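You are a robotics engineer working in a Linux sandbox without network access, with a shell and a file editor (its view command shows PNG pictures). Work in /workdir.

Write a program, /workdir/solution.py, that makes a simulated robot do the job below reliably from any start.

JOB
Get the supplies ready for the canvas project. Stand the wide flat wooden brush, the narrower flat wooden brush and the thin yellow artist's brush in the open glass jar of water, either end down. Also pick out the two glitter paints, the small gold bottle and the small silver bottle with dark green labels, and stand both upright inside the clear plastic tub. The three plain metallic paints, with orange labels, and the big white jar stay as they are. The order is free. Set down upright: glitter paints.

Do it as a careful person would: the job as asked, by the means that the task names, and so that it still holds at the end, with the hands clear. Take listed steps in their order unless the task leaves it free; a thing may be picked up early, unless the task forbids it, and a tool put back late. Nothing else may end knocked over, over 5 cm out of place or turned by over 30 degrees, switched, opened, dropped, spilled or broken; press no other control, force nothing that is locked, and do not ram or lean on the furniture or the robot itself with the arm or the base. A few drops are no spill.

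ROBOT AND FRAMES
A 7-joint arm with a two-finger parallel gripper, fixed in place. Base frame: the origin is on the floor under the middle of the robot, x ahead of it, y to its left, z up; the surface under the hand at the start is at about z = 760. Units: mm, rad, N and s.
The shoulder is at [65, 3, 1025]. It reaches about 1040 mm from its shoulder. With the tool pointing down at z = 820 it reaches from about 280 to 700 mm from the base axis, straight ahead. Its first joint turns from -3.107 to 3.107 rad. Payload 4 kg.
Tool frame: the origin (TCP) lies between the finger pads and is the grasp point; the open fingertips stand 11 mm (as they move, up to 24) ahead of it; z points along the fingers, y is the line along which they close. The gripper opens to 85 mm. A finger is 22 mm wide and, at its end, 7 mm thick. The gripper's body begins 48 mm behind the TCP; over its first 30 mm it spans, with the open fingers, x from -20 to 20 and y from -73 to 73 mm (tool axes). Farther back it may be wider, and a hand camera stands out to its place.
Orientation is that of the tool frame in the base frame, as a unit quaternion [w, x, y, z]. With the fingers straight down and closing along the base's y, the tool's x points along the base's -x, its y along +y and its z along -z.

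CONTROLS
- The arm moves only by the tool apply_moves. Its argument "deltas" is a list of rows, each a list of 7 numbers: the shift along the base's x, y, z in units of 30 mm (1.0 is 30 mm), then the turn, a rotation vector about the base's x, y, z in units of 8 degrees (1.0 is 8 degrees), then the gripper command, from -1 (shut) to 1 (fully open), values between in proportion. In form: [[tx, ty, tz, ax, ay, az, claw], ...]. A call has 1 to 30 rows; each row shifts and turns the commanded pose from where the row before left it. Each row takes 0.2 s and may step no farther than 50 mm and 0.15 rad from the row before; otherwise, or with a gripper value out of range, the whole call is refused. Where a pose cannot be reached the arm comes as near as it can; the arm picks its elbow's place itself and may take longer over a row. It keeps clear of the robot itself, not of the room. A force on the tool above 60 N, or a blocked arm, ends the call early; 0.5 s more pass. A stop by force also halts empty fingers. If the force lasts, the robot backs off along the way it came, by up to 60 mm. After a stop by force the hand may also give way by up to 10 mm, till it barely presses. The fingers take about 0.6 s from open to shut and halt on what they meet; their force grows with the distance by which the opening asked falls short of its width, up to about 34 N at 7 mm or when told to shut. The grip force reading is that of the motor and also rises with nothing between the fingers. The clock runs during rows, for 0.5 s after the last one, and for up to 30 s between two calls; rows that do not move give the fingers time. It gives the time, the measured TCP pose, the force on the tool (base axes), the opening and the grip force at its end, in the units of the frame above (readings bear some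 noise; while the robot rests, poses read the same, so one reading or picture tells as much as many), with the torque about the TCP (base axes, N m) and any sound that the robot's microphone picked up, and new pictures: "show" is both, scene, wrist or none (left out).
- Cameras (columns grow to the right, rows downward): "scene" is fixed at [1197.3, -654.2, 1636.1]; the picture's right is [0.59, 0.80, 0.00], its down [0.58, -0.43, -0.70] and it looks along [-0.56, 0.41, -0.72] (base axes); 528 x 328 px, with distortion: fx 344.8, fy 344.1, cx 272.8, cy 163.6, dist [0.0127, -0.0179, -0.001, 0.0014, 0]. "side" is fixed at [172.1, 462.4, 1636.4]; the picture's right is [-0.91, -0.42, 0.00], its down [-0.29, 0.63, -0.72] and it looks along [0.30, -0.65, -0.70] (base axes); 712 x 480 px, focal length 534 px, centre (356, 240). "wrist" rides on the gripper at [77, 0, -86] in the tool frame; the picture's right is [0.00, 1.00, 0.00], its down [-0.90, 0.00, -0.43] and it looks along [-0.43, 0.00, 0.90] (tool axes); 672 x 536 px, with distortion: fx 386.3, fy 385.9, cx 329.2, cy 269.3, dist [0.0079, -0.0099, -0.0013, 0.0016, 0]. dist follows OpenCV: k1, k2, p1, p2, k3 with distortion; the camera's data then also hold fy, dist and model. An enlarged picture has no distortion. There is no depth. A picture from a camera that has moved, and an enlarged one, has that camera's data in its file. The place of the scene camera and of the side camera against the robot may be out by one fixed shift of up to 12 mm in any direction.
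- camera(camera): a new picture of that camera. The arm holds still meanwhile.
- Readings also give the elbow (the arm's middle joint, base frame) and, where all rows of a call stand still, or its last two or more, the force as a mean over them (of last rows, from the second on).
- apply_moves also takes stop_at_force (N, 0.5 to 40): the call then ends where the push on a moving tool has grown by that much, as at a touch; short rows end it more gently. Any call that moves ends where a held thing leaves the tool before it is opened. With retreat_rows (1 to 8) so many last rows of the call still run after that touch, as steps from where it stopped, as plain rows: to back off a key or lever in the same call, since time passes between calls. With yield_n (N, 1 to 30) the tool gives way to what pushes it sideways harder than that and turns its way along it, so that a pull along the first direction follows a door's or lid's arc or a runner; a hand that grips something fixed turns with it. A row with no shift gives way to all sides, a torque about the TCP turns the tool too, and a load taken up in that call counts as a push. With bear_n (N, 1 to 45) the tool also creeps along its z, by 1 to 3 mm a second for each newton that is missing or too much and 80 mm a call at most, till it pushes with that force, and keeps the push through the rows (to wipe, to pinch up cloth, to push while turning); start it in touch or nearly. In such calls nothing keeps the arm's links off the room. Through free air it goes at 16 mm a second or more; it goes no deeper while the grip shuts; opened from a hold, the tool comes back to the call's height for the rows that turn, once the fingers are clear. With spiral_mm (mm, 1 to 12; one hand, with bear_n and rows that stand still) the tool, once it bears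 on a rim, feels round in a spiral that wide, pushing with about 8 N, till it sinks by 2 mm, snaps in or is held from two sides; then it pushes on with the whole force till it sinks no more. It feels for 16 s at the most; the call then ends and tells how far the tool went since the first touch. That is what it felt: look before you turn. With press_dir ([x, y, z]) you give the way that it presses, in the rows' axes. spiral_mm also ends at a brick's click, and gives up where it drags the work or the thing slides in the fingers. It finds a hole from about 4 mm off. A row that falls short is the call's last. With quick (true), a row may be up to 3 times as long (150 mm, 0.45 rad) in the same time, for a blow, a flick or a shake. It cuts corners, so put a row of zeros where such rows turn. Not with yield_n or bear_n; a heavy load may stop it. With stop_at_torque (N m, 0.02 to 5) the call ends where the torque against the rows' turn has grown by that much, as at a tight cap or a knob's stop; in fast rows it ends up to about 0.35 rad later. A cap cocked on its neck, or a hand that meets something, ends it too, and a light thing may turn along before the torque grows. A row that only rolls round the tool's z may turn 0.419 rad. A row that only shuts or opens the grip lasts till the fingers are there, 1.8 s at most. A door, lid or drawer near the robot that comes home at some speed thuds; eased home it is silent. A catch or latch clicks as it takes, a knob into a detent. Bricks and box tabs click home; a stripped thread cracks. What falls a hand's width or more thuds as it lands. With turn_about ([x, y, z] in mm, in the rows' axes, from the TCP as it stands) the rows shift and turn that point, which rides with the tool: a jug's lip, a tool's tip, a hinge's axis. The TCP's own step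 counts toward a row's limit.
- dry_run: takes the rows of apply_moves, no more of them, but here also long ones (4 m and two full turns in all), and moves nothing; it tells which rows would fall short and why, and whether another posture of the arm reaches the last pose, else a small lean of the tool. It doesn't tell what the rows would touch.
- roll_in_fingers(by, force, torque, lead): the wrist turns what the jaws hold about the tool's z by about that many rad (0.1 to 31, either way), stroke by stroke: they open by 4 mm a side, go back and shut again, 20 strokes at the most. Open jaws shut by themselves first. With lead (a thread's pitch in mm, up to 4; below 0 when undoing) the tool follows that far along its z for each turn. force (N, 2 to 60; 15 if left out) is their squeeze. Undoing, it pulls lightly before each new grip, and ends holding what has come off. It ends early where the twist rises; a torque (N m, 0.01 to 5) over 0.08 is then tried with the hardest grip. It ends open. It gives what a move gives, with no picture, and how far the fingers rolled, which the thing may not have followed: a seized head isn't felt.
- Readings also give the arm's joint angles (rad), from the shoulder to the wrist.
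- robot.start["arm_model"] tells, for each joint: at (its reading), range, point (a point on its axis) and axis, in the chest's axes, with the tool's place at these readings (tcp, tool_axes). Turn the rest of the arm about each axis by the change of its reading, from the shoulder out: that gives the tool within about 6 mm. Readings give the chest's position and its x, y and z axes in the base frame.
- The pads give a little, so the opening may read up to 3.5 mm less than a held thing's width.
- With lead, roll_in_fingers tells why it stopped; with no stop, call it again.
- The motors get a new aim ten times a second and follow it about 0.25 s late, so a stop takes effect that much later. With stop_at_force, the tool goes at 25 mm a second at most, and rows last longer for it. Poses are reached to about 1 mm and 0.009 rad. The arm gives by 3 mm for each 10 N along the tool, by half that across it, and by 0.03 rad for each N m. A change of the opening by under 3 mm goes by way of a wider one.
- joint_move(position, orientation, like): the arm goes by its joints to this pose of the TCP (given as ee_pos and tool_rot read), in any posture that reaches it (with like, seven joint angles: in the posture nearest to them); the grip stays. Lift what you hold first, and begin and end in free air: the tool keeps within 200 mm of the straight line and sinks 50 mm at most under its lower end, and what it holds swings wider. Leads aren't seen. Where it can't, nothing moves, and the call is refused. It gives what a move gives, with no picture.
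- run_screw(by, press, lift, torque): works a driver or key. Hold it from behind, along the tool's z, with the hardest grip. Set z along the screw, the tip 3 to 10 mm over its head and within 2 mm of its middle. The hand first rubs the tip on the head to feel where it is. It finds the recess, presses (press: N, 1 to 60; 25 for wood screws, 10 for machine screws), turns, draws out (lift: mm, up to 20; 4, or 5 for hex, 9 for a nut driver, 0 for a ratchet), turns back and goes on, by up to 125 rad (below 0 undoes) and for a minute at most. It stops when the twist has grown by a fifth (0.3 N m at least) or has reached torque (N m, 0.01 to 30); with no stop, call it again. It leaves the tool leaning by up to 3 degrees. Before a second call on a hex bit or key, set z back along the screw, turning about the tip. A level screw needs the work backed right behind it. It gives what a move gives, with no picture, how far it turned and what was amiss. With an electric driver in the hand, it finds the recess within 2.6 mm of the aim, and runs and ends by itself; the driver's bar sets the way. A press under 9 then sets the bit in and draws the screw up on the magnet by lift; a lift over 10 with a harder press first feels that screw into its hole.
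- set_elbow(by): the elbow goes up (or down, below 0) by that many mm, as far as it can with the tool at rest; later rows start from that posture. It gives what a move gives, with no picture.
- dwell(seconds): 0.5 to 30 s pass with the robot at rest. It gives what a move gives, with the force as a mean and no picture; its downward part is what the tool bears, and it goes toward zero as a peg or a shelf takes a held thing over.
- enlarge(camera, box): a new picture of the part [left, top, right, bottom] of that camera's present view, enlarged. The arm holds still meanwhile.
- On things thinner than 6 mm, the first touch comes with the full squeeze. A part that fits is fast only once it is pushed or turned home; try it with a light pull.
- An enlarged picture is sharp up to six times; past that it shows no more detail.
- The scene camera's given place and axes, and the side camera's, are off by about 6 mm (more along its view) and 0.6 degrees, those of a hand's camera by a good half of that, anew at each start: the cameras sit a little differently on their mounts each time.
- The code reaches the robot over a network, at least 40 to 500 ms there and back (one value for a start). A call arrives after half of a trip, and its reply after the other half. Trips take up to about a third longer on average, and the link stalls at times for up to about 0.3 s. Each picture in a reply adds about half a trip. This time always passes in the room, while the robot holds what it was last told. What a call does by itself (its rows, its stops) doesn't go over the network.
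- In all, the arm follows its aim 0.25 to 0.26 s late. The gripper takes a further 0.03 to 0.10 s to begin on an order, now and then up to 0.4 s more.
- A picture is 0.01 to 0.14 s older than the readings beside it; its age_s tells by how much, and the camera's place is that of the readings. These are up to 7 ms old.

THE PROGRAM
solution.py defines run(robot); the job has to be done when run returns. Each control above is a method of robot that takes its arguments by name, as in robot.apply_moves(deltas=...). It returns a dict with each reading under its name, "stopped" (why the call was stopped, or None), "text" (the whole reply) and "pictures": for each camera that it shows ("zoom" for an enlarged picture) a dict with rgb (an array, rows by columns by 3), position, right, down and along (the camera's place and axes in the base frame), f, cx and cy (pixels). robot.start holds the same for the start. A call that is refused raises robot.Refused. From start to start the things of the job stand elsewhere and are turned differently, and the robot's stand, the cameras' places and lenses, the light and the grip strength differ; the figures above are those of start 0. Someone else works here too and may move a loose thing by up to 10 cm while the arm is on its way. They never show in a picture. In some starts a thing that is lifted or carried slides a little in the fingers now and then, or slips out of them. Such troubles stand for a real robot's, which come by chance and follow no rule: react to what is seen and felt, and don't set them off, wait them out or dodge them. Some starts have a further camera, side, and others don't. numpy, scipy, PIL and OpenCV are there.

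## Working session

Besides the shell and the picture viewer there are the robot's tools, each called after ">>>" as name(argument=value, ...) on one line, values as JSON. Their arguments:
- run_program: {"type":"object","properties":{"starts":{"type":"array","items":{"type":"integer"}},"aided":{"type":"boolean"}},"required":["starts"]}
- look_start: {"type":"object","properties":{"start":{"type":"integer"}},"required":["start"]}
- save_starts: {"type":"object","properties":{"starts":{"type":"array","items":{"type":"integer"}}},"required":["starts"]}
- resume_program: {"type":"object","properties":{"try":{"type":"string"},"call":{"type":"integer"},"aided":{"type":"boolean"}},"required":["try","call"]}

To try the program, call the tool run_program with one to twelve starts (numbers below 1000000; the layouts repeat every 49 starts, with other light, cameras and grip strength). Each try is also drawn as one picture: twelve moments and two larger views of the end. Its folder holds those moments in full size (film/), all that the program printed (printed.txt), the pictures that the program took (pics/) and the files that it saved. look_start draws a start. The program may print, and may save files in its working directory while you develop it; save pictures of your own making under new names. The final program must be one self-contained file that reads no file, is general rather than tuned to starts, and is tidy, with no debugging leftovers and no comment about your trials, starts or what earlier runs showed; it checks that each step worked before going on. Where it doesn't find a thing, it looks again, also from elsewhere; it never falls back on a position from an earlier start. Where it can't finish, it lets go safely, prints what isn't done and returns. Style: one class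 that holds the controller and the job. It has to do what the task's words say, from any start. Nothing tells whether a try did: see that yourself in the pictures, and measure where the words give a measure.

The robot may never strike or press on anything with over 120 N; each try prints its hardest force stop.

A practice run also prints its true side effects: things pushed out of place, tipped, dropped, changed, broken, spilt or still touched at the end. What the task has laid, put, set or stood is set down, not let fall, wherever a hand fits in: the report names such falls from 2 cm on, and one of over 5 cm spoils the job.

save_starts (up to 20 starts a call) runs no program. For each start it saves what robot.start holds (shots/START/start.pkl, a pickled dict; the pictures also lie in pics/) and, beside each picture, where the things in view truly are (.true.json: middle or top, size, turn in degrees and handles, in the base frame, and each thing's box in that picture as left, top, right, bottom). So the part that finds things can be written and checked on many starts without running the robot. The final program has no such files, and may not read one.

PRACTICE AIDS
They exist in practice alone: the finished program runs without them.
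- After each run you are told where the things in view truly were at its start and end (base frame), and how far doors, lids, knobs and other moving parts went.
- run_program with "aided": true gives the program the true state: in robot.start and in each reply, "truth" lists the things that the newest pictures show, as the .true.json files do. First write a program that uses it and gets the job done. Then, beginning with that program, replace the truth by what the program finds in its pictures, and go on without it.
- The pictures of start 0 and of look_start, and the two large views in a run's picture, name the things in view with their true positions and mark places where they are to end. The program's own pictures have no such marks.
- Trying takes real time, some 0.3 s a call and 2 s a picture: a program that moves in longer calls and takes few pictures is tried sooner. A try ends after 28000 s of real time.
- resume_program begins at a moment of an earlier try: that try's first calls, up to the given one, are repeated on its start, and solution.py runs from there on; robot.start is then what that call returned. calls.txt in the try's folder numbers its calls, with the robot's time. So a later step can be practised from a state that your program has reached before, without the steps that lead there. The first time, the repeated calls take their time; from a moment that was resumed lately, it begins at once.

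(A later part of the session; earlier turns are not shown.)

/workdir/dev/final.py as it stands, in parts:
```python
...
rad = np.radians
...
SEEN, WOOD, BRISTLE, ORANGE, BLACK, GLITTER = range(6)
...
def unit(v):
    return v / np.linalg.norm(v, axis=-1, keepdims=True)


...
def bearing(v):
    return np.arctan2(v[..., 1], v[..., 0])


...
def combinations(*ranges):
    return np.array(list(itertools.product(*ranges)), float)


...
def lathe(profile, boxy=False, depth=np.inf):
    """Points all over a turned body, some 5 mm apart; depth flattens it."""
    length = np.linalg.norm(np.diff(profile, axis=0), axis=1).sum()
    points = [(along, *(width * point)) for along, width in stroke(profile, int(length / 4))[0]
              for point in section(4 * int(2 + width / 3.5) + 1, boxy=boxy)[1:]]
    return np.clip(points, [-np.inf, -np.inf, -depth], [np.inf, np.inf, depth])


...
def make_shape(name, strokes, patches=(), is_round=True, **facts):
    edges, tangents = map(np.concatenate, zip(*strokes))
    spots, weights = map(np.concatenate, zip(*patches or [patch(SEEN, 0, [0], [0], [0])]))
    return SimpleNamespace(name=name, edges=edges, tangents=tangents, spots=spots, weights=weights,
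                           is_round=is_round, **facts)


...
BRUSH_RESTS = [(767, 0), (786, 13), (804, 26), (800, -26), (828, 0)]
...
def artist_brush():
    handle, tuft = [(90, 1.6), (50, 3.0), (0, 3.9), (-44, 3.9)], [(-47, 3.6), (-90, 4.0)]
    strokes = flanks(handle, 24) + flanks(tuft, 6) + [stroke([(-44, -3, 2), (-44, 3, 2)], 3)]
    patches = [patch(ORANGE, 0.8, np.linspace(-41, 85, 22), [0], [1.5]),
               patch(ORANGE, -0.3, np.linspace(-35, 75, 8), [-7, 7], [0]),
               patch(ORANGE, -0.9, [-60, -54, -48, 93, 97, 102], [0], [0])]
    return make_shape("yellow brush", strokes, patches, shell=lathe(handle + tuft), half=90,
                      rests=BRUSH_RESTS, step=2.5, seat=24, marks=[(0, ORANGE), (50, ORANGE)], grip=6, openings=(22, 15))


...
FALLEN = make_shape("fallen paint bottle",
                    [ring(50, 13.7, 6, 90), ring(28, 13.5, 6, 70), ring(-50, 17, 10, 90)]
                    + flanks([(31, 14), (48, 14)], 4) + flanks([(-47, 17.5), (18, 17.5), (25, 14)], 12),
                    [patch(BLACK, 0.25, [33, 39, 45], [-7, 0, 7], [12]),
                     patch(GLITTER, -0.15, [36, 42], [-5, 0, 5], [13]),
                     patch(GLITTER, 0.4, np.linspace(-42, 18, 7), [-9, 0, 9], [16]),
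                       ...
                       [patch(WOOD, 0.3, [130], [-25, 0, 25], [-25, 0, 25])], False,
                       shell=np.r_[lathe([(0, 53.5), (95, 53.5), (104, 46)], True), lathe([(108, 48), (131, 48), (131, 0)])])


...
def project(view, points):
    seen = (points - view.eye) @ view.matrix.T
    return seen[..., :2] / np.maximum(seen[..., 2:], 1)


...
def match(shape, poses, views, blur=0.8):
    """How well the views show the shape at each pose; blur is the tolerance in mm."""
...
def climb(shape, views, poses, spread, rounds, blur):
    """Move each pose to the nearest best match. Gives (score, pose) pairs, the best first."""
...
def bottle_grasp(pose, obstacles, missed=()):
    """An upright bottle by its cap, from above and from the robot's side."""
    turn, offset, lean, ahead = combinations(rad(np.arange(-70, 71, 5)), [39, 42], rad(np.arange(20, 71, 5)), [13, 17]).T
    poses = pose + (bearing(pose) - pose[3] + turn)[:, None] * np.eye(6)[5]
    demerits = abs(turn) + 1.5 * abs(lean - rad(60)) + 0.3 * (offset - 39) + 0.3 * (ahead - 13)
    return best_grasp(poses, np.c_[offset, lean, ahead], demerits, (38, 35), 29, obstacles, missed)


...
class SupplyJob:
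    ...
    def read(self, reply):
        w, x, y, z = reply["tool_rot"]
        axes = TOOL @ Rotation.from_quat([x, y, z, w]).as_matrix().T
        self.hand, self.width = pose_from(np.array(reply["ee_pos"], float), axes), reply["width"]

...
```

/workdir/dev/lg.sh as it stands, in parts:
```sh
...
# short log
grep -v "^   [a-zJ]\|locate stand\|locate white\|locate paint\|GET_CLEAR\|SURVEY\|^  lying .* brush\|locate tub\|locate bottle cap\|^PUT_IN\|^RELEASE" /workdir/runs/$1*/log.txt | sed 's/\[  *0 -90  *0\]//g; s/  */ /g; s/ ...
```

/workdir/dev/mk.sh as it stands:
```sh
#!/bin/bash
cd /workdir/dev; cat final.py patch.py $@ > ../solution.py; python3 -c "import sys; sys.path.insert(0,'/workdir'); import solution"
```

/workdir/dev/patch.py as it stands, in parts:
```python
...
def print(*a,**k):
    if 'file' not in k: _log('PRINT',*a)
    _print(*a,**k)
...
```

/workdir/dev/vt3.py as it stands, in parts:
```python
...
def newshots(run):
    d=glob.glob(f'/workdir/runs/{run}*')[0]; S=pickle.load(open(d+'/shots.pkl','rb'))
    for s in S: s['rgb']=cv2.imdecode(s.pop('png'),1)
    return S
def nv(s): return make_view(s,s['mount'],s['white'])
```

```bash
cd /workdir && python - <<'E'
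s=open('dev/final.py').read()
s=s.replace('''    return make_shape("yellow brush", strokes, patches, shell=lathe(handle + tuft), half=90,
                      rests=BRUSH_RESTS, step=2.5, seat=24, marks=[(0, ORANGE), (50, ORANGE)], grip=6, openings=(22, 15))''','''    return make_shape("yellow brush", strokes, patches, shell=lathe(handle + tuft), half=90, rests=BRUSH_RESTS,
                      step=2.5, seat=24, marks=[(0, ORANGE), (50, ORANGE)], grip=6, openings=(22, 15))''')
s=s.replace('''                       shell=np.r_[lathe([(0, 53.5), (95, 53.5), (104, 46)], True), lathe([(108, 48), (131, 48), (131, 0)])])''','''                       shell=np.r_[lathe([(0, 53.5), (95, 53.5), (104, 46)], True),
                                   lathe([(108, 48), (131, 48), (131, 0)])])''')
s=s.replace('''    turn, offset, lean, ahead = combinations(rad(np.arange(-70, 71, 5)), [39, 42], rad(np.arange(20, 71, 5)), [13, 17]).T''','''    turn, offset, lean, ahead = combinations(rad(np.arange(-70, 71, 5)), [39, 42],
                                             rad(np.arange(20, 71, 5)), [13, 17]).T''')
open('dev/final.py','w').write(s)
E
awk 'length>120{print FILENAME": "FNR": "length}' dev/final.py; ls dev/x2.py; bash dev/mk.sh x2.py && tail -1 solution.py
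```

```text
dev/x2.py
DROPS={'paint bottle':2}; DROP_P=0.9; DROP_AT={True:(75,130),False:(20,1000)}; SKIP=True; CAP_S=3600
```

>>> run_program(starts=[1046,1048,1055,1057,1031,1044,1037,1052], aided=true)

```text
start 1046: the program ran to its end; ended at 394 s after 224 calls; force stops 0; side effects: none; picture: runs/026_start1046/film.png
truly, at the start (base frame, mm): wide chip brush middle [686.0, -132.0, 803.0], turned -10.0 degrees; rinsing jar middle [378.0, -50.0, 817.0], turned 42.0 degrees; round display stand middle [904.0, -66.0, 794.0], turned -90.0 degrees; narrow chip brush middle [682.0, -88.0, 806.0], turned -6.0 degrees; yellow artist brush middle [675.0, -64.0, 802.0], turned 0.0 degrees; gold glitter paint bottle middle [865.0, 43.0, 867.0], turned -93.0 degrees; clear mixing tub middle [843.0, -67.0, 854.0], turned -90.0 degrees; silver glitter paint bottle middle [889.0, 12.0, 867.0], turned -76.0 degrees; small white canvas middle [600.0, -575.0, 768.0], turned -90.0 degrees; white rag middle [718.0, -251.0, 770.0]
truly, at the end (base frame, mm): wide chip brush middle [686.0, -132.0, 803.0], turned -10.0 degrees; rinsing jar middle [378.0, -50.0, 817.0], turned 42.0 degrees; round display stand middle [904.0, -66.0, 794.0], turned -90.0 degrees; narrow chip brush middle [682.0, -88.0, 806.0], turned -6.0 degrees; yellow artist brush middle [675.0, -64.0, 802.0], turned 0.0 degrees; gold glitter paint bottle middle [865.0, -69.0, 871.0], turned -75.0 degrees; clear mixing tub middle [843.0, -67.0, 854.0], turned -90.0 degrees; silver glitter paint bottle middle [821.0, -65.0, 871.0], turned -57.0 degrees; silver glitter paint flip lid middle [821.0, -65.0, 923.0], turned to -0.0 degrees (shut 0.0, open 150.0); black bottle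 cap middle [821.0, -65.0, 912.0], turned -57.0 degrees; gold glitter paint flip lid middle [865.0, -69.0, 923.0], turned to -0.0 degrees (shut 0.0, open 150.0); black bottle cap middle [865.0, -69.0, 912.0], turned -75.0 degrees; brown jar lid middle [961.0, -40.0, 945.0], turned -89.0 degrees; gold paint flip lid middle [911.0, -122.0, 919.0], turned to -0.0 degrees (shut 0.0, open 150.0); black bottle cap middle [911.0, -122.0, 908.0], turned -98.0 degrees; base paint jar middle [961.0, -40.0, 885.0], turned -89.0 degrees
truly, parts that move: pearl paint flip lid turns from 0 (shut) to 150 (open) degrees: -0 at the start, -0 to -0 on the way, -0 at the end; gold paint flip lid turns from 0 (shut) to 150 (open) degrees: -0 at the start, -0 to -0 on the way, -0 at the end; silver paint flip lid turns from 0 (shut) to 150 (open) degrees: -0 at the start, -0 to -0 on the way, -0 at the end; silver glitter paint flip lid turns from 0 (shut) to 150 (open) degrees: -0 at the start, -0 to -0 on the way, -0 at the end; gold glitter paint flip lid turns from 0 (shut) to 150 (open) degrees: -0 at the start, -0 to -0 on the way, -0 at the end
Setback: the paint bottle slipped out of the fingers
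Setback: the paint bottle slipped out of the fingers
Done.

start 1048: the program ran to its end; ended at 829 s after 401 calls; force stops 0; side effects: none; picture: runs/026_start1048/film.png
truly, at the start (base frame, mm): wide chip brush middle [686.0, -132.0, 803.0], turned -10.0 degrees; rinsing jar middle [353.0, -309.0, 817.0], turned -18.0 degrees; round display stand middle [904.0, -66.0, 794.0], turned -90.0 degrees; narrow chip brush middle [682.0, -88.0, 806.0], turned -6.0 degrees; yellow artist brush middle [675.0, -64.0, 802.0], turned 0.0 degrees; gold glitter paint bottle middle [865.0, 43.0, 867.0], turned -93.0 degrees; clear mixing tub middle [843.0, -67.0, 854.0], turned -90.0 degrees; silver glitter paint bottle middle [889.0, 12.0, 867.0], turned -76.0 degrees; drop cloth middle [643.0, -91.0, 763.0]
truly, at the end (base frame, mm): wide chip brush middle [686.0, -132.0, 803.0], turned -10.0 degrees; rinsing jar middle [353.0, -309.0, 817.0], turned -18.0 degrees; round display stand middle [904.0, -66.0, 794.0], turned -90.0 degrees; narrow chip brush middle [682.0, -88.0, 806.0], turned -6.0 degrees; yellow artist brush middle [675.0, -64.0, 802.0], turned 0.0 degrees; gold glitter paint bottle middle [866.0, -68.0, 871.0], turned -56.0 degrees; clear mixing tub middle [843.0, -67.0, 854.0], turned -90.0 degrees; silver glitter paint bottle middle [820.0, -74.0, 871.0], turned -124.0 degrees; silver glitter paint flip lid middle [819.0, -74.0, 923.0], turned to -0.0 degrees (shut 0.0, open 150.0); black bottle cap middle [820.0, -74.0, 912.0], turned -124.0 degrees; gold glitter paint flip lid middle [866.0, -68.0, 923.0], turned to -0.0 degrees (shut 0.0, open 150.0); black bottle cap middle [866.0, -68.0, 912.0], turned -56.0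 degrees; brown jar lid middle [961.0, -40.0, 945.0], turned -89.0 degrees; gold paint flip lid middle [911.0, -122.0, 919.0], turned to -0.0 degrees (shut 0.0, open 150.0); black bottle cap middle [911.0, -122.0, 908.0], turned -98.0 degrees; base paint jar middle [961.0, -40.0, 885.0], turned -89.0 degrees
truly, parts that move: pearl paint flip lid turns from 0 (shut) to 150 (open) degrees: -0 at the start, -0 to -0 on the way, -0 at the end; gold paint flip lid turns from 0 (shut) to 150 (open) degrees: -0 at the start, -0 to -0 on the way, -0 at the end; silver paint flip lid turns from 0 (shut) to 150 (open) degrees: -0 at the start, -0 to -0 on the way, -0 at the end; silver glitter paint flip lid turns from 0 (shut) to 150 (open) degrees: -0 at the start, -0 to -0 on the way, -0 at the end; gold glitter paint flip lid turns from 0 (shut) to 150 (open) degrees: -0 at the start, -0 to -0 on the way, -0 at the end
Setback: the paint bottle slipped out of the fingers
Setback: the paint bottle slipped out of the fingers
Setback: the fingers have no room at the fallen glitter paint
Done.

start 1055: the program ran to its end; ended at 825 s after 370 calls; force stops 0; side effects: none; picture: runs/026_start1055/film.png
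truly, at the start (base frame, mm): wide chip brush middle [427.0, -543.0, 803.0], turned -55.0 degrees; rinsing jar middle [11.0, -493.0, 817.0], turned 178.0 degrees; round display stand middle [628.0, -650.0, 794.0], turned -135.0 degrees; narrow chip brush middle [455.0, -509.0, 806.0], turned -51.0 degrees; yellow artist brush middle [467.0, -487.0, 802.0], turned -45.0 degrees; gold glitter paint bottle middle [678.0, -546.0, 867.0], turned -138.0 degrees; clear mixing tub middle [585.0, -608.0, 854.0], turned -135.0 degrees; silver glitter paint bottle middle [673.0, -585.0, 867.0], turned -121.0 degrees
truly, at the end (base frame, mm): wide chip brush middle [427.0, -543.0, 803.0], turned -55.0 degrees; rinsing jar middle [11.0, -493.0, 817.0], turned 178.0 degrees; round display stand middle [628.0, -650.0, 794.0], turned -135.0 degrees; narrow chip brush middle [455.0, -509.0, 806.0], turned -51.0 degrees; yellow artist brush middle [467.0, -487.0, 802.0], turned -45.0 degrees; gold glitter paint bottle middle [574.0, -594.0, 871.0], turned -118.0 degrees; clear mixing tub middle [585.0, -608.0, 854.0], turned -135.0 degrees; silver glitter paint bottle middle [602.0, -625.0, 871.0], turned -97.0 degrees; gold glitter paint flip lid middle [573.0, -594.0, 923.0], turned to -0.0 degrees (shut 0.0, open 150.0); black bottle cap middle [574.0, -594.0, 912.0], turned -118.0 degrees; silver glitter paint flip lid middle [602.0, -625.0, 923.0], turned to -0.0 degrees (shut 0.0, open 150.0); black bottle cap middle [602.0, -625.0, 912.0], turned -97.0 degrees; brown jar lid middle [687.0, -672.0, 945.0], turned -134.0 degrees; gold paint flip lid middle [593.0, -695.0, 919.0], turned to -0.0 degrees (shut 0.0, open 150.0); black bottle cap middle [593.0, -695.0,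 908.0], turned -143.0 degrees; base paint jar middle [687.0, -672.0, 885.0], turned -134.0 degrees
truly, parts that move: pearl paint flip lid turns from 0 (shut) to 150 (open) degrees: -0 at the start, -0 to -0 on the way, -0 at the end; gold paint flip lid turns from 0 (shut) to 150 (open) degrees: -0 at the start, -0 to -0 on the way, -0 at the end; silver paint flip lid turns from 0 (shut) to 150 (open) degrees: -0 at the start, -0 to -0 on the way, -0 at the end; silver glitter paint flip lid turns from 0 (shut) to 150 (open) degrees: -0 at the start, -0 to -0 on the way, -0 at the end; gold glitter paint flip lid turns from 0 (shut) to 150 (open) degrees: -0 at the start, -0 to -0 on the way, -0 at the end
Setback: the paint bottle slipped out of the fingers
Setback: the paint bottle slipped out of the fingers
Setback: the paint bottle slipped out of the fingers
Done.

start 1057: the program ran to its end; ended at 1082 s after 487 calls; force stops 0; side effects: none; picture: runs/026_start1057/film.png
truly, at the start (base frame, mm): wide chip brush middle [686.0, -32.0, 803.0], turned -10.0 degrees; rinsing jar middle [262.0, -399.0, 817.0], turned -150.0 degrees; round display stand middle [904.0, 34.0, 794.0], turned -90.0 degrees; narrow chip brush middle [682.0, 12.0, 806.0], turned -6.0 degrees; yellow artist brush middle [675.0, 36.0, 802.0], turned 0.0 degrees; gold glitter paint bottle middle [865.0, 143.0, 867.0], turned -93.0 degrees; clear mixing tub middle [843.0, 33.0, 854.0], turned -90.0 degrees; silver glitter paint bottle middle [889.0, 112.0, 867.0], turned -76.0 degrees
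truly, at the end (base frame, mm): wide chip brush middle [686.0, -32.0, 803.0], turned -10.0 degrees; rinsing jar middle [262.0, -399.0, 817.0], turned -150.0 degrees; round display stand middle [904.0, 35.0, 794.0], turned -90.0 degrees; narrow chip brush middle [682.0, 12.0, 806.0], turned -6.0 degrees; yellow artist brush middle [675.0, 36.0, 802.0], turned 0.0 degrees; gold glitter paint bottle middle [818.0, 29.0, 871.0], turned -86.0 degrees; clear mixing tub middle [839.0, 28.0, 854.0], turned -90.0 degrees; silver glitter paint bottle middle [863.0, 29.0, 871.0], turned -52.0 degrees; gold glitter paint flip lid middle [818.0, 29.0, 923.0], turned to -0.0 degrees (shut 0.0, open 150.0); black bottle cap middle [818.0, 29.0, 912.0], turned -86.0 degrees; silver glitter paint flip lid middle [863.0, 29.0, 923.0], turned to -0.0 degrees (shut 0.0, open 150.0); black bottle cap middle [863.0, 29.0, 912.0], turned -52.0 degrees; brown jar lid middle [961.0, 60.0, 945.0], turned -89.0 degrees; gold paint flip lid middle [911.0, -22.0, 919.0], turned to -0.0 degrees (shut 0.0, open 150.0); black bottle cap middle [911.0, -22.0, 908.0], turned -98.0 degrees; pearl paint flip lid middle [885.0, -68.0, 919.0], turned to -0.0 degrees (shut 0.0, open 150.0)
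truly, parts that move: pearl paint flip lid turns from 0 (shut) to 150 (open) degrees: -0 at the start, -0 to -0 on the way, -0 at the end; gold paint flip lid turns from 0 (shut) to 150 (open) degrees: -0 at the start, -0 to -0 on the way, -0 at the end; silver paint flip lid turns from 0 (shut) to 150 (open) degrees: -0 at the start, -0 to -0 on the way, -0 at the end; silver glitter paint flip lid turns from 0 (shut) to 150 (open) degrees: -0 at the start, -0 to -0 on the way, -0 at the end; gold glitter paint flip lid turns from 0 (shut) to 150 (open) degrees: -0 at the start, -0 to -0 on the way, -0 at the end
Setback: the paint bottle slipped out of the fingers
Setback: the paint bottle slipped out of the fingers
Setback: the fingers missed the paint bottle
Setback: the glitter paint doesn't go down into the tub
Done.

start 1031: the program ran to its end; ended at 1022 s after 480 calls; force stops 0; side effects: none; picture: runs/026_start1031/film.png
truly, at the start (base frame, mm): wide chip brush middle [686.0, -32.0, 803.0], turned -10.0 degrees; rinsing jar middle [310.0, -271.0, 817.0], turned -60.0 degrees; round display stand middle [904.0, 34.0, 794.0], turned -90.0 degrees; narrow chip brush middle [682.0, 12.0, 806.0], turned -6.0 degrees; yellow artist brush middle [675.0, 36.0, 802.0], turned 0.0 degrees; gold glitter paint bottle middle [1003.0, -35.0, 867.0], turned 67.0 degrees; clear mixing tub middle [843.0, 33.0, 854.0], turned -90.0 degrees; silver glitter paint bottle middle [851.0, 147.0, 867.0], turned -51.0 degrees; drop cloth middle [643.0, 9.0, 763.0]; zip bag middle [723.0, 132.0, 789.0]
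truly, at the end (base frame, mm): wide chip brush middle [683.0, -33.0, 802.0], turned -10.0 degrees; rinsing jar middle [310.0, -271.0, 817.0], turned -60.0 degrees; round display stand middle [904.0, 34.0, 794.0], turned -90.0 degrees; narrow chip brush middle [681.0, 12.0, 806.0], turned -5.0 degrees; yellow artist brush middle [675.0, 36.0, 802.0], turned 0.0 degrees; gold glitter paint bottle middle [865.0, 34.0, 871.0], turned 51.0 degrees; clear mixing tub middle [843.0, 33.0, 854.0], turned -90.0 degrees; silver glitter paint bottle middle [818.0, 32.0, 871.0], turned 17.0 degrees; silver glitter paint flip lid middle [819.0, 32.0, 923.0], turned to -0.0 degrees (shut 0.0, open 150.0); black bottle cap middle [818.0, 32.0, 912.0], turned 17.0 degrees; gold glitter paint flip lid middle [865.0, 34.0, 923.0], turned to -0.0 degrees (shut 0.0, open 150.0); black bottle cap middle [865.0, 34.0, 912.0], turned 51.0 degrees; brown jar lid middle [961.0, 60.0, 945.0], turned -89.0 degrees; gold paint flip lid middle [911.0, -22.0, 919.0], turned to -0.0 degrees (shut 0.0, open 150.0); black bottle cap middle [911.0, -22.0, 908.0], turned -98.0 degrees; pearl paint flip lid middle [885.0, -68.0, 919.0], turned to -0.0 degrees (shut 0.0, open 150.0)
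truly, parts that move: pearl paint flip lid turns from 0 (shut) to 150 (open) degrees: -0 at the start, -0 to -0 on the way, -0 at the end; gold paint flip lid turns from 0 (shut) to 150 (open) degrees: -0 at the start, -0 to -0 on the way, -0 at the end; silver paint flip lid turns from 0 (shut) to 150 (open) degrees: -0 at the start, -0 to -0 on the way, -0 at the end; silver glitter paint flip lid turns from 0 (shut) to 150 (open) degrees: -0 at the start, -0 to -0 on the way, -0 at the end; gold glitter paint flip lid turns from 0 (shut) to 150 (open) degrees: -0 at the start, -0 to -0 on the way, -0 at the end
Setback: the paint bottle slipped out of the fingers
Setback: the paint bottle slipped out of the fingers
Setback: the paint bottle slipped out of the fingers
Done.

start 1044: the program ran to its end; ended at 425 s after 224 calls; force stops 0; side effects: none; picture: runs/026_start1044/film.png
truly, at the start (base frame, mm): wide chip brush middle [686.0, -132.0, 803.0], turned -10.0 degrees; rinsing jar middle [402.0, -203.0, 817.0], turned -63.0 degrees; round display stand middle [904.0, -66.0, 794.0], turned -90.0 degrees; narrow chip brush middle [682.0, -88.0, 806.0], turned -6.0 degrees; yellow artist brush middle [675.0, -64.0, 802.0], turned 0.0 degrees; gold glitter paint bottle middle [865.0, 43.0, 867.0], turned -93.0 degrees; clear mixing tub middle [843.0, -67.0, 854.0], turned -90.0 degrees; silver glitter paint bottle middle [889.0, 12.0, 867.0], turned -76.0 degrees
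truly, at the end (base frame, mm): wide chip brush middle [686.0, -132.0, 803.0], turned -10.0 degrees; rinsing jar middle [402.0, -203.0, 817.0], turned -63.0 degrees; round display stand middle [904.0, -66.0, 794.0], turned -90.0 degrees; narrow chip brush middle [682.0, -88.0, 806.0], turned -6.0 degrees; yellow artist brush middle [675.0, -64.0, 802.0], turned 0.0 degrees; gold glitter paint bottle middle [865.0, -67.0, 871.0], turned -54.0 degrees; clear mixing tub middle [842.0, -68.0, 854.0], turned -89.0 degrees; silver glitter paint bottle middle [820.0, -66.0, 871.0], turned -76.0 degrees; silver glitter paint flip lid middle [820.0, -66.0, 923.0], turned to -0.0 degrees (shut 0.0, open 150.0); black bottle cap middle [820.0, -66.0, 912.0], turned -76.0 degrees; gold glitter paint flip lid middle [865.0, -68.0, 923.0], turned to -0.0 degrees (shut 0.0, open 150.0); black bottle cap middle [865.0, -67.0, 912.0], turned -54.0 degrees; brown jar lid middle [961.0, -40.0, 945.0], turned -89.0 degrees; gold paint flip lid middle [911.0, -122.0, 919.0], turned to -0.0 degrees (shut 0.0, open 150.0); black bottle cap middle [911.0, -122.0, 908.0], turned -98.0 degrees; base paint jar middle [961.0, -40.0, 885.0], turned -89.0 degrees
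truly, parts that move: pearl paint flip lid turns from 0 (shut) to 150 (open) degrees: -0 at the start, -0 to -0 on the way, -0 at the end; gold paint flip lid turns from 0 (shut) to 150 (open) degrees: -0 at the start, -0 to -0 on the way, -0 at the end; silver paint flip lid turns from 0 (shut) to 150 (open) degrees: -0 at the start, -0 to -0 on the way, -0 at the end; silver glitter paint flip lid turns from 0 (shut) to 150 (open) degrees: -0 at the start, -0 to 0.2 on the way, -0 at the end; gold glitter paint flip lid turns from 0 (shut) to 150 (open) degrees: -0 at the start, -0 to -0 on the way, -0 at the end
Setback: the paint bottle slipped out of the fingers
Setback: the paint bottle slipped out of the fingers
Done.

start 1037: the program ran to its end; ended at 392 s after 226 calls; force stops 0; side effects: none; picture: runs/026_start1037/film.png
truly, at the start (base frame, mm): wide chip brush middle [686.0, -32.0, 803.0], turned -10.0 degrees; rinsing jar middle [286.0, -331.0, 817.0], turned 84.0 degrees; round display stand middle [904.0, 34.0, 794.0], turned -90.0 degrees; narrow chip brush middle [682.0, 12.0, 806.0], turned -6.0 degrees; yellow artist brush middle [675.0, 36.0, 802.0], turned 0.0 degrees; gold glitter paint bottle middle [865.0, 143.0, 867.0], turned -93.0 degrees; clear mixing tub middle [843.0, 33.0, 854.0], turned -90.0 degrees; silver glitter paint bottle middle [889.0, 112.0, 867.0], turned -76.0 degrees
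truly, at the end (base frame, mm): wide chip brush middle [686.0, -32.0, 803.0], turned -10.0 degrees; rinsing jar middle [286.0, -331.0, 817.0], turned 84.0 degrees; round display stand middle [904.0, 34.0, 794.0], turned -90.0 degrees; narrow chip brush middle [682.0, 12.0, 806.0], turned -6.0 degrees; yellow artist brush middle [675.0, 36.0, 802.0], turned 0.0 degrees; gold glitter paint bottle middle [866.0, 36.0, 871.0], turned -55.0 degrees; clear mixing tub middle [843.0, 33.0, 854.0], turned -90.0 degrees; silver glitter paint bottle middle [821.0, 33.0, 871.0], turned -56.0 degrees; silver glitter paint flip lid middle [821.0, 33.0, 923.0], turned to -0.0 degrees (shut 0.0, open 150.0); black bottle cap middle [821.0, 33.0, 912.0], turned -56.0 degrees; gold glitter paint flip lid middle [866.0, 36.0, 923.0], turned to -0.0 degrees (shut 0.0, open 150.0); black bottle cap middle [866.0, 36.0, 912.0], turned -55.0 degrees; brown jar lid middle [961.0, 60.0, 945.0], turned -89.0 degrees; gold paint flip lid middle [911.0, -22.0, 919.0], turned to -0.0 degrees (shut 0.0, open 150.0); black bottle cap middle [911.0, -22.0, 908.0], turned -98.0 degrees; pearl paint flip lid middle [885.0, -68.0, 919.0], turned to -0.0 degrees (shut 0.0, open 150.0)
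truly, parts that move: pearl paint flip lid turns from 0 (shut) to 150 (open) degrees: -0 at the start, -0 to -0 on the way, -0 at the end; gold paint flip lid turns from 0 (shut) to 150 (open) degrees: -0 at the start, -0 to -0 on the way, -0 at the end; silver paint flip lid turns from 0 (shut) to 150 (open) degrees: -0 at the start, -0 to -0 on the way, -0 at the end; silver glitter paint flip lid turns from 0 (shut) to 150 (open) degrees: -0 at the start, -0 to -0 on the way, -0 at the end; gold glitter paint flip lid turns from 0 (shut) to 150 (open) degrees: -0 at the start, -0 to -0 on the way, -0 at the end
Setback: the paint bottle slipped out of the fingers
Setback: the paint bottle slipped out of the fingers
Done.

start 1052: the program ran to its end; ended at 422 s after 224 calls; force stops 0; side effects: none; picture: runs/026_start1052/film.png
truly, at the start (base frame, mm): wide chip brush middle [686.0, -132.0, 803.0], turned -10.0 degrees; rinsing jar middle [385.0, -392.0, 817.0], turned 45.0 degrees; round display stand middle [904.0, -66.0, 794.0], turned -90.0 degrees; narrow chip brush middle [682.0, -88.0, 806.0], turned -6.0 degrees; yellow artist brush middle [675.0, -64.0, 802.0], turned 0.0 degrees; gold glitter paint bottle middle [865.0, 43.0, 867.0], turned -93.0 degrees; clear mixing tub middle [843.0, -67.0, 854.0], turned -90.0 degrees; silver glitter paint bottle middle [889.0, 12.0, 867.0], turned -76.0 degrees
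truly, at the end (base frame, mm): wide chip brush middle [686.0, -132.0, 803.0], turned -10.0 degrees; rinsing jar middle [385.0, -392.0, 817.0], turned 45.0 degrees; round display stand middle [904.0, -66.0, 794.0], turned -90.0 degrees; narrow chip brush middle [682.0, -88.0, 806.0], turned -6.0 degrees; yellow artist brush middle [675.0, -64.0, 802.0], turned 0.0 degrees; gold glitter paint bottle middle [865.0, -68.0, 871.0], turned -69.0 degrees; clear mixing tub middle [843.0, -67.0, 854.0], turned -90.0 degrees; silver glitter paint bottle middle [823.0, -65.0, 871.0], turned -56.0 degrees; silver glitter paint flip lid middle [822.0, -65.0, 923.0], turned to -0.0 degrees (shut 0.0, open 150.0); black bottle cap middle [823.0, -65.0, 912.0], turned -56.0 degrees; gold glitter paint flip lid middle [864.0, -68.0, 923.0], turned to -0.0 degrees (shut 0.0, open 150.0); black bottle cap middle [865.0, -68.0, 912.0], turned -69.0 degrees; brown jar lid middle [961.0, -40.0, 945.0], turned -89.0 degrees; gold paint flip lid middle [911.0, -122.0, 919.0], turned to -0.0 degrees (shut 0.0, open 150.0); black bottle cap middle [911.0, -122.0, 908.0], turned -98.0 degrees; base paint jar middle [961.0, -40.0, 885.0], turned -89.0 degrees
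truly, parts that move: pearl paint flip lid turns from 0 (shut) to 150 (open) degrees: -0 at the start, -0 to -0 on the way, -0 at the end; gold paint flip lid turns from 0 (shut) to 150 (open) degrees: -0 at the start, -0 to -0 on the way, -0 at the end; silver paint flip lid turns from 0 (shut) to 150 (open) degrees: -0 at the start, -0 to -0 on the way, -0 at the end; silver glitter paint flip lid turns from 0 (shut) to 150 (open) degrees: -0 at the start, -0 to -0 on the way, -0 at the end; gold glitter paint flip lid turns from 0 (shut) to 150 (open) degrees: -0 at the start, -0 to -0 on the way, -0 at the end
Setback: the paint bottle slipped out of the fingers
Setback: the paint bottle slipped out of the fingers
Done.
```

```bash
cd /workdir; for s in 1048 1055 1057 1031; do echo == $s; grep -n "SET_ASIDE\|^PICK\|^FALLEN\|^PRINT\|^DRAG\|DROP INJ\|^PUT_IN\|^RELEASE" runs/026_start$s/log.txt | sed 's/  */ /g; s/paint bottle/bottle/' | cut -c1-170; done
```

```text
== 1048
80:PICK bottle [864.2 42.3 872. ] [ 0 -90 0] room 7.9 open 38 hold [39. 0.87 13. ] hand [857.6 47.3 921. ] [-37 -40 0]
85:PUT_IN_TUB real 255
86:DROP INJECTED row 1
87:PRINT Setback: the bottle slipped out of the fingers
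125:PICK bottle [863.1 40.4 872. ] [ 0 -90 0] room 8.0 open 38 hold [39. 0.87 13. ] hand [856.9 46. 921. ] [-42 -40 0]
130:PUT_IN_TUB real 352
138:RELEASE real 381
177:PICK bottle [888.7 11.2 872. ] [ 0 -90 0] room 8.7 open 38 hold [39. 0.96 13. ] hand [881.9 14.3 921.6] [-24 -35 0]
182:PUT_IN_TUB real 484
183:DROP INJECTED row 1
184:PRINT Setback: the bottle slipped out of the fingers
236:FALLEN [948.6 53.2 839.1] [46 1 0]
237:PRINT Setback: the fingers have no room at the fallen glitter paint
288:FALLEN [948.4 53.3 839.5] [46 1 0]
289:DRAG [932.9 59.6 874.6] [ 59 -27 -27] 24 room -0.5 [ 5. -0.5 23.2] [-39. 22. 0.]
348:FALLEN [928.8 61.2 840.2] [40 0 0]
356:PICK bottle [928.8 61.2 840.2] [40 0 0] room 0.6 open 46 hold [12. -0.35 19. ] hand [928.4 70.3 856.5] [ 48 -18 -25]
362:SET_ASIDE real 1117
367:RELEASE real 1150
410:FALLEN [434.5 -31.1 776.6] [267 -2 0]
418:PICK bottle [434.5 -31.1 776.6] [267 -2 0] room 16.0 open 46 hold [12. 0.7 15. ] hand [433.4 -52.3 788.8] [-93 38 0]
423:PUT_IN_TUB real 1303
431:RELEASE real 1339
465:PRINT Done.
== 1055
80:PICK bottle [ 678.5 -544.3 872. ] [ 0 -90 0] room 8.0 open 38 hold [39. 0.79 13. ] hand [ 677.5 -535.2 920.2] [-84 -45 0]
85:PUT_IN_TUB real 265
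86:DROP INJECTED row 1
87:PRINT Setback: the bottle slipped out of the fingers
125:PICK bottle [ 680.5 -545.5 872. ] [ 0 -90 0] room 7.9 open 38 hold [39. 0.61 13. ] hand [ 680.3 -534.9 918.5] [-89 -55 0]
130:PUT_IN_TUB real 365
131:DROP INJECTED row 1
132:PRINT Setback: the bottle slipped out of the fingers
184:FALLEN [ 733.9 -593.5 837.4] [317 -1 0]
192:PICK bottle [ 673.5 -583.7 872. ] [ 0 -90 0] room 8.1 open 38 hold [39. 0.87 13. ] hand [ 670.7 -575.8 921. ] [-71 -40 0]
197:PUT_IN_TUB real 576
205:RELEASE real 611
259:FALLEN [ 733.8 -592.9 838.1] [316 0 0]
267:PICK bottle [ 733.8 -592.9 838.1] [316 0 0] room 3.5 open 46 hold [-24. -0.52 19. ] hand [ 712.8 -566.5 854. ] [-35 -28 -18]
272:SET_ASIDE real 822
277:RELEASE real 857
320:FALLEN [ 296.2 -306.2 779.3] [224 -5 0]
328:PICK bottle [ 296.2 -306.2 779.3] [224 -5 0] room 23.4 open 46 hold [12. 0.7 15. ] hand [ 281.3 -320.4 792.7] [-136 35 0]
332:PRINT Setback: the bottle slipped out of the fingers
375:FALLEN [ 295.4 -306. 779.2] [222 -5 0]
383:PICK bottle [ 295.4 -306. 779.2] [222 -5 0] room 7.8 open 46 hold [12. 1.05 15. ] hand [ 277.5 -322.3 788.8] [-138 55 0]
388:PUT_IN_TUB real 1183
396:RELEASE real 1215
430:PRINT Done.
== 1057
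80:PICK bottle [864.6 144. 872. ] [ 0 -90 0] room 7.7 open 38 hold [39. 0.79 13. ] hand [857.2 149.4 920.2] [-36 -45 0]
85:PUT_IN_TUB real 238
86:DROP INJECTED row 2
87:PRINT Setback: the bottle slipped out of the fingers
139:FALLEN [937.2 149.3 836.7] [ 3 -1 0]
147:PICK bottle [889.2 113.1 872. ] [ 0 -90 0] room 8.1 open 38 hold [39. 0.79 13. ] hand [880.7 116.7 920.2] [-23 -45 0]
152:PUT_IN_TUB real 448
153:DROP INJECTED row 1
154:PRINT Setback: the bottle slipped out of the fingers
228:FALLEN [936.8 156. 838.2] [345 -1 0]
236:PICK bottle [894.5 111.6 872. ] [ 0 -90 0] room 8.3 open 38 hold [39. 0.35 13. ] hand [883.2 116.4 915.4] [-23 -70 0]
241:PUT_IN_TUB real 794
249:RELEASE real 821
302:FALLEN [936.8 155.9 838.2] [346 -2 0]
310:PICK bottle [936.8 155.9 838.2] [346 -2 0] room 5.2 open 46 hold [ 0. -1.05 15. ] hand [924.1 159.2 845.3] [-14 -62 0]
315:PRINT Setback: the fingers missed the bottle
367:FALLEN [935.5 155.5 839.6] [344 -3 0]
375:PICK bottle [935.5 155.5 839.6] [344 -3 0] room 4.7 open 46 hold [-12. -0.7 15. ] hand [914. 161.6 849.8] [-16 -43 0]
380:SET_ASIDE real 1205
385:RELEASE real 1229
428:FALLEN [430.6 40.5 777.3] [92 -9 0]
436:PICK bottle [430.6 40.5 777.3] [92 -9 0] room 32.3 open 46 hold [12. 0.7 15. ] hand [429.7 60.1 792. ] [92 31 0]
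441:PUT_IN_TUB real 1384
448:PRINT Setback: the glitter paint doesn't go down into the tub
450:SET_ASIDE real 1414
455:RELEASE real 1443
498:FALLEN [434. 45.4 778.2] [93 -4 0]
506:PICK bottle [434. 45.4 778.2] [93 -4 0] room 20.7 open 46 hold [12. 0.7 15. ] hand [432.8 66.2 791.1] [93 36 0]
511:PUT_IN_TUB real 1588
519:RELEASE real 1622
553:PRINT Done.
== 1031
81:PICK bottle [849.8 147.6 872. ] [ 0 -90 0] room 15.5 open 38 hold [39. 1.05 13. ] hand [843.4 146.5 922.3] [ 10 -30 0]
86:PUT_IN_TUB real 249
88:DROP INJECTED row 0
89:PRINT Setback: the bottle slipped out of the fingers
163:FALLEN [1036. 4.6 841.1] [265 -7 0]
171:PICK bottle [1001.9 -34. 872. ] [ 0 -90 0] room 2.5 open 38 hold [39. 0.61 17. ] hand [989.1 -39.5 920.8] [ 23 -55 0]
176:PUT_IN_TUB real 556
177:DROP INJECTED row 0
178:PRINT Setback: the bottle slipped out of the fingers
252:FALLEN [1028.2 1.8 848.9] [256 -14 0]
260:PICK bottle [1000.4 -35.2 872. ] [ 0 -90 0] room 5.9 open 38 hold [39. 0.61 17. ] hand [988.1 -41.7 920.8] [ 28 -55 0]
265:PUT_IN_TUB real 846
273:RELEASE real 883
361:FALLEN [815.1 301.9 776.6] [277 -1 0]
369:PICK bottle [815.1 301.9 776.6] [277 -1 0] room 8.3 open 40 hold [39. 0. 15.] hand [815.6 262.8 791.5] [-83 -1 16]
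374:SET_ASIDE real 1257
375:PRINT Setback: the bottle slipped out of the fingers
417:FALLEN [807. 234.6 779.3] [272 -4 0]
425:PICK bottle [807. 234.6 779.3] [272 -4 0] room 11.7 open 46 hold [ 0. 0.17 15. ] hand [803. 232.8 793.6] [-85 6 16]
430:SET_ASIDE real 1498
435:RELEASE real 1536
479:FALLEN [423. 16.4 778.1] [270 -4 0]
487:PICK bottle [423. 16.4 778.1] [270 -4 0] room 21.3 open 46 hold [12. 0.7 15. ] hand [422.9 -4.3 791.1] [-90 36 0]
492:PUT_IN_TUB real 1694
500:RELEASE real 1733
536:PRINT Done.
```

```bash
cd /workdir && cat dev/vt3.py; sed -n 420,452p runs/026_start1057/log.txt | sed 's/  */ /g' | cut -c1-200; ls runs | tr '\n' ' '
```

```text
from common import *
import final; from final import *
import time,sys
CAL=pickle.load(open('/workdir/dev/cal.pkl','rb')); RUNS=sorted(CAL); _c={}
def toshot(s): return dict(s['pic'],hand=pose_from(s['p'],TOOL@s['R'].T),width=s['w'])
def V(run,tag,k=0):
    if run not in _c:
        _c.clear(); S=shots(run); x=CAL[run]; A=np.array([[0,-1,0],[-np.cos(.4433),0,np.sin(.4433)],[-np.sin(.4433),0,-np.cos(.4433)]])
        _c[run]=(S,cloth_white(shot(S,'br0')['pic']['rgb']),np.r_[x[:3]@A,x[3:]@A])
    S,w,m=_c[run]; L=[s for s in S if s['tag']==tag]
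    if not L: return None
    v=make_view(toshot(L[k]),m,w); v.T=L[k]['T']; return v
def tr(v,n): return np.array(v.T[n]['centre'])
def draw(v,shape,pose,im=None,col=(255,0,0)):
    im=v.rgb.astype(np.uint8).copy() if im is None else im; ax=body_axes(pose)
    if shape.is_round: l=unit(np.cross(v.eye-pose[:3],ax[0])); ax=np.stack([ax[0],l,np.cross(ax[0],l)])
    for u in project(v,pose[:3]+shape.edges@ax): cv2.circle(im,tuple(np.int32(u.round()).tolist()),1,col,-1)
    return im
def newshots(run):
    d=glob.glob(f'/workdir/runs/{run}*')[0]; S=pickle.load(open(d+'/shots.pkl','rb'))
    for s in S: s['rgb']=cv2.imdecode(s.pop('png'),1)
    return S
def nv(s): return make_view(s,s['mount'],s['white'])
 shot 71
 mv [ 382.7 114. 1080. ] [ 5 -28 0] err [-0.4 -0.6 1.8] q [-0.1 -0.3 -0.4 2.1 0. 0.9 -0.3] w 84.7 g 0.1 t 825.6 
 jm [ 396.7 -45.4 1080. ] [ 5 -28 0] err [-0.1 -0.5 -0.3] q [-0.6 -0.3 -0.2 2.1 -0.4 0.9 0.6] w 84.7 g 0.0 t 829.0 
 mv [ 396.7 -45.4 1002.9] [ 5 -28 0] err [-0.1 0.7 2. ] q [-0.6 -0.2 -0.2 2.3 -0.4 0.6 0.7] w 84.7 g 0.1 t 831.3 
 mv [ 396.7 -45.4 1002.9] [ 5 -28 0] err [-0.3 0.7 2.2] q [-0.6 -0.2 -0.2 2.3 -0.4 0.6 0.7] w 84.7 g 0.0 t 832.5 
 shot 72
 lying fallen paint bottle 1.30 [430.6 40.5 774.8] [93 -8 0]; 1.30 [430.7 40.4 774.9] [93 -8 0]; 1.30 [430.6 40.4 774.8] [93 -8 0];
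 settle [430.6 40.5 774.8] [93 -8 0] -> 1.25 0.83 [430.6 40.5 777.3] [92 -9 0]
FALLEN [430.6 40.5 777.3] [92 -9 0]
 mv [ 396.7 -45.4 1002.9] [ 5 -28 0] err [-0.3 0.7 2.2] q [-0.6 -0.2 -0.2 2.3 -0.4 0.6 0.7] w 45.7 g 0.0 t 864.2 
 mv [ 396.7 -45.4 1080. ] [ 5 -28 0] err [0.9 0.3 0.9] q [-0.6 -0.3 -0.2 2.1 -0.4 0.9 0.6] w 45.7 g 0.0 t 865.5 
 jm [ 429.1 75.6 1080. ] [92 31 0] err [-0.5 0.6 -0.2] q [ 0.5 0.3 -0.1 1.5 0.5 1.6 1. ] w 45.7 g 0.0 t 869.4 
 mv [429.1 75.6 867.7] [92 31 0] err [-0.1 -0.4 0. ] q [ 0.6 0.6 -0. 1.9 0.6 1.1 0.7] w 45.7 g 0.1 t 872.5 
 mv [429.1 75.6 867.7] [92 31 0] err [ 0. -0.3 0.8] q [ 0.5 0.6 -0. 1.9 0.5 1.1 0.7] w 45.7 g 0.0 t 873.6 
 shot 73
 locate fallen paint bottle [430.2 33.8 777.3] [92 -9 0] [1.02, 1.0]
PICK paint bottle [430.6 40.5 777.3] [92 -9 0] room 32.3 open 46 hold [12. 0.7 15. ] hand [429.7 60.1 792. ] [92 31 0]
 mv [429.1 75.6 817.7] [92 31 0] err [-1. 0.2 0.8] q [ 0.6 0.7 -0. 1.9 0.6 0.9 0.6] w 45.7 g 0.1 t 877.0 {'stop_at_force': 6} 
 mv [429.7 60.1 792. ] [92 31 0] err [-0. -0. 1.6] q [0.5 0.7 0. 1.9 0.6 0.9 0.6] w 45.7 g 0.1 t 879.9 {'stop_at_force': 3} 
 mv [429.7 60.1 792. ] [92 31 0] err [0.9 0.2 1.7] q [0.5 0.7 0. 1.9 0.6 0.9 0.6] w 34.6 g 43.9 t 881.2 
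 mv [429.7 60.1 842. ] [92 31 0] err [ 0.7 -0. 0.7] q [ 0.5 0.6 -0. 1.9 0.6 1. 0.6] w 34.6 g 43.4 t 882.7 
PUT_IN_TUB real 1384
 mv [ 429.7 60.1 1080. ] [92 31 0] err [ 1.3 -1.2 0.8] q [ 0.5 0.3 -0.1 1.5 0.5 1.6 1. ] w 34.6 g 43.5 t 885.1 
 mv [806. 20.2 992.3] [ 2 -50 0] err [-0.7 -1.3 1.8] q [ 0.1 0.6 0.1 1.5 -0.4 0.1 0.4] w 34.6 g 43.1 t 890.6 
 mv [806. 20.2 992.3] [ 2 -50 0] err [-0.9 -1.2 1.6] q [ 0.1 0.6 0.1 1.5 -0.4 0.1 0.4] w 34.6 g 43.7 t 891.7 
 shot 74
 locate tub [838.8 28.5 821. ] [ 0 -90 0] [0.92, 0.92, 0.49, 0.38, 0.36, 0.3]
 mv [806. 20.2 919.5] [ 2 -50 0] err [1.1 0.2 5.7] q [-0. 0.7 -0.1 1.6 -0.4 -0.1 0.4] w 34.6 g 43.1 t 896.5 {'stop_at_force': 3} stopped in row 10: the force on the tool changed b
PRINT Setback: the glitter paint doesn't go down into the tub
GET_CLEAR real 1414
SET_ASIDE real 1414
 mv [ 807.1 20.4 1080. ] [ 2 -50 0] err [-0.9 1.1 -1.2] q [ 0.2 0.5 0.2 1.4 -0.3 0.4 0.3] w 34.6 g 43.2 t 898.2 
 mv [434.6 -5.3 900.6] [-88 40 0] err [-0.8 1.1 0.3] q [-0.1 0.6 0.6 1.9 -0.9 1.4 -0.4] w 34.4 g 41.8 t 905.1 
002_start1 004_start0 005_start0 006_start1 007_start1 007_start2 007_start3 007_start4 007_start5 007_start6 007_start7 007_start8 008_start11 008_start12 008_start26 008_start9 009_start51 010_start1031 010_start1032 011_start1032 012_start1029 012_start1030 012_start1034 012_start1035 012_start1040 012_start1041 012_start1042 012_start1045 012_start1051 012_start1055 012_start1057 013_start1051 014_start1029 015_start1029 016_start1029 017_start1030 017_start1033 017_start1034 017_start1036 018_start1031 018_start1032 018_start1041 018_start1055 019_start1029 019_start1031 019_start1032 019_start1041 019_start1045 019_start1051 020_start1030 020_start1033 020_start1034 020_start1035 020_start1036 020_start1037 020_start1038 020_start1039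 020_start1040 020_start1042 020_start1043 020_start1044 021_start1046 021_start1047 021_start1048 021_start1049 021_start1050 021_start1052 021_start1053 021_start1055 022_start1046 022_start1047 022_start1048 022_start1052 022_start1053 022_start1054 022_start1056 022_start1057 023_start1046 023_start1049 023_start1050 023_start1055 023_start1057 023_start1058 024_start1031 024_start1032 024_start1046 024_start1048 024_start1052 024_start1053 024_start1055 024_start1058 025_start1046 025_start1047 025_start1048 025_start1049 025_start1050 025_start1052 025_start1053 025_start1054 025_start1055 025_start1056 025_start1057 025_start1058 026_start1031 026_start1037 026_start1044 026_start1046 026_start1048 026_start1052 026_start1055 026_start1057 
```

```bash
cd /workdir/dev && cat > t_flat.py <<'E'
from vt3 import *
import re
from multiprocessing import Pool
def job(run):
    out=[]
    try: S=newshots(run)
    except Exception: return out
    L=open(glob.glob(f'/workdir/runs/{run}*')[0]+'/log.txt').read().split('\n')
    last=[]; stand=None; seen=[]
    for l in L:
        m=re.match(r'   shot (\d+)',l)
        if m: last.append(int(m.group(1)))
        if l.startswith('FALLEN ['):
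            n=[float(x) for x in re.findall(r'-?\d+\.?\d*',l)]
            p=np.r_[n[:3],rad(n[3:6])]
            if p[2]>800: continue
            sh=[S[i] for i in last[-2:]]; views=[nv(s) for s in sh]
            T=sh[-1]['T']; c=min((np.array(T[k]['centre']) for k in T if 'glitter paint bottle' in k),key=lambda c:np.linalg.norm(c-p[:3]))
            caps=[np.array(T[k]['centre']) for k in T if 'glitter paint flip lid' in k]
            cap=min(caps,key=lambda q:np.linalg.norm(q-c)) if caps else c+1
            d=unit(cap-c); tp=np.r_[c+4*d,bearing(d),-np.arcsin(d[2]),0]
            f=p.copy(); f[4]=0; f[2]=778
            st=f+combinations(np.arange(-9,10,3),np.arange(-9,10,3),[0],[-.12,0,.12],[0],[0])
            best=st[np.argsort(-match(FALLEN,st,views,1.5))[:3]]
            s,q=climb(FALLEN,views,best,np.array([1.5,1.5,0.5,0.04,0,0]),14,1.0)[0]
            out.append('%s true %s %s | fit d %s p %.0f s %.2f | flat d %s s %.2f'%(run,tp[:3].round(),np.degrees(tp[3:5]).round(),(p-tp)[:3].round(1),np.degrees(p[4]),match(FALLEN,p,views),(q-tp)[:3].round(1),match(FALLEN,q,views)))
    return out
if __name__=='__main__':
    runs=[r.split('/')[-1] for r in sorted(glob.glob('/workdir/runs/02[246]_*'))]
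    with Pool(4) as P:
        for o in P.imap(job,runs):
            for l in o: print(l)
E
timeout 550 python t_flat.py
```

```text
022_start1057 true [549.  21. 778.] [-87.   1.] | fit d [-1.1 -0.1  2.7] p 4 s 1.24 | flat d [-0.7 -0.6 -0.8] s 1.23
024_start1031 true [523.  17. 777.] [-87.  -0.] | fit d [ 4.1 -0.7  3.6] p 1 s 1.20 | flat d [ 4.1 -0.9  2.5] s 1.20
024_start1046 true [557.  49. 778.] [-94.  -0.] | fit d [-0.7 -1.5  1.9] p 4 s 1.30 | flat d [-0.3 -1.3 -1.4] s 1.27
024_start1046 true [559.  47. 778.] [-94.   1.] | fit d [-1.9  1.2  3.8] p -10 s 1.11 | flat d [-1.4 -0.9 -1. ] s 1.08
024_start1055 true [ 762. -439.  777.] [-172.   -0.] | fit d [ 0.1  1.4 -0.4] p 0 s 1.56 | flat d [ 0.2  1.6 -0.7] s 1.57
024_start1055 true [ 762. -439.  777.] [-172.   -0.] | fit d [0.1 1.3 0.1] p 0 s 1.58 | flat d [ 0.   1.4 -0.2] s 1.60
024_start1055 true [ 762. -439.  777.] [-172.   -0.] | fit d [-0.2  1.3  0.2] p 0 s 1.56 | flat d [-0.1  1.3 -0.7] s 1.58
024_start1055 true [ 762. -439.  777.] [-172.   -0.] | fit d [ 0.1  1.5 -0.2] p 0 s 1.56 | flat d [ 0.2  1.5 -0.6] s 1.58
024_start1055 true [ 375. -384.  778.] [-137.   -0.] | fit d [ 0.5 -0.2  1.1] p 2 s 1.25 | flat d [ 0.8 -0.   0. ] s 1.27
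026_start1031 true [816. 301. 778.] [-85.  -1.] | fit d [-1.3  0.9 -1.5] p -1 s 1.12 | flat d [-1.7  2.6  0.9] s 1.12
026_start1031 true [808. 233. 778.] [-88.   1.] | fit d [-1.2  1.6  1.4] p -4 s 1.11 | flat d [-0.9  1.2 -0.3] s 1.10
026_start1031 true [425.  16. 777.] [-89.   1.] | fit d [-2.1  0.4  1.2] p -4 s 1.24 | flat d [-0.8  0.9 -1.1] s 1.22
026_start1048 true [435. -30. 777.] [-94.   1.] | fit d [-0.2 -1.1 -0.3] p -2 s 1.22 | flat d [-0.1 -1.  -1. ] s 1.21
026_start1055 true [ 296. -307.  777.] [-137.    1.] | fit d [0.1 0.6 2.4] p -5 s 1.19 | flat d [ 1.1  0.9 -1.6] s 1.22
026_start1055 true [ 296. -307.  777.] [-137.    1.] | fit d [-0.7  0.8  2.3] p -5 s 1.21 | flat d [-0.   1.1 -1.6] s 1.27
026_start1057 true [432.  15. 777.] [-88.   1.] | fit d [-1.6 25.5  0.4] p -9 s 1.24 | flat d [-1.6 27.3 -1.1] s 1.14
026_start1057 true [435.  43. 777.] [92.  1.] | fit d [-0.8  2.4  1.3] p -4 s 1.23 | flat d [-0.7  1.7 -0.5] s 1.26
```

```bash
cd /workdir/dev && cat > t_pic.py <<'E'
from vt3 import *
rows=[]
for run,ids,c in (('026_start1057',(71,72,73),(432,25,777)),):
    S=newshots(run); ims=[]
    for i in ids:
        v=nv(S[i]); u=project(v,np.array(c,float)).astype(int); r=int(85*v.focal/np.linalg.norm(v.eye-c))
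        def crop(im): 
            im=np.pad(im,((r,r),(r,r),(0,0)))[u[1]:u[1]+2*r,u[0]:u[0]+2*r]; return cv2.resize(im,(400,400),interpolation=cv2.INTER_CUBIC)
        ims.append(np.vstack([crop(v.rgb.astype(np.uint8)),crop(np.uint8(255*v.cues[...,[BLACK,GLITTER,WOOD]]))]))
    rows.append(np.hstack(ims))
cv2.imwrite('a.png',np.vstack(rows)[...,::-1])
E
python t_pic.py; grep -n "shot 7[0-3]" ../runs/026_start1057/log.txt
```

```text
406:   shot 70
420:   shot 71
425:   shot 72
434:   shot 73
```

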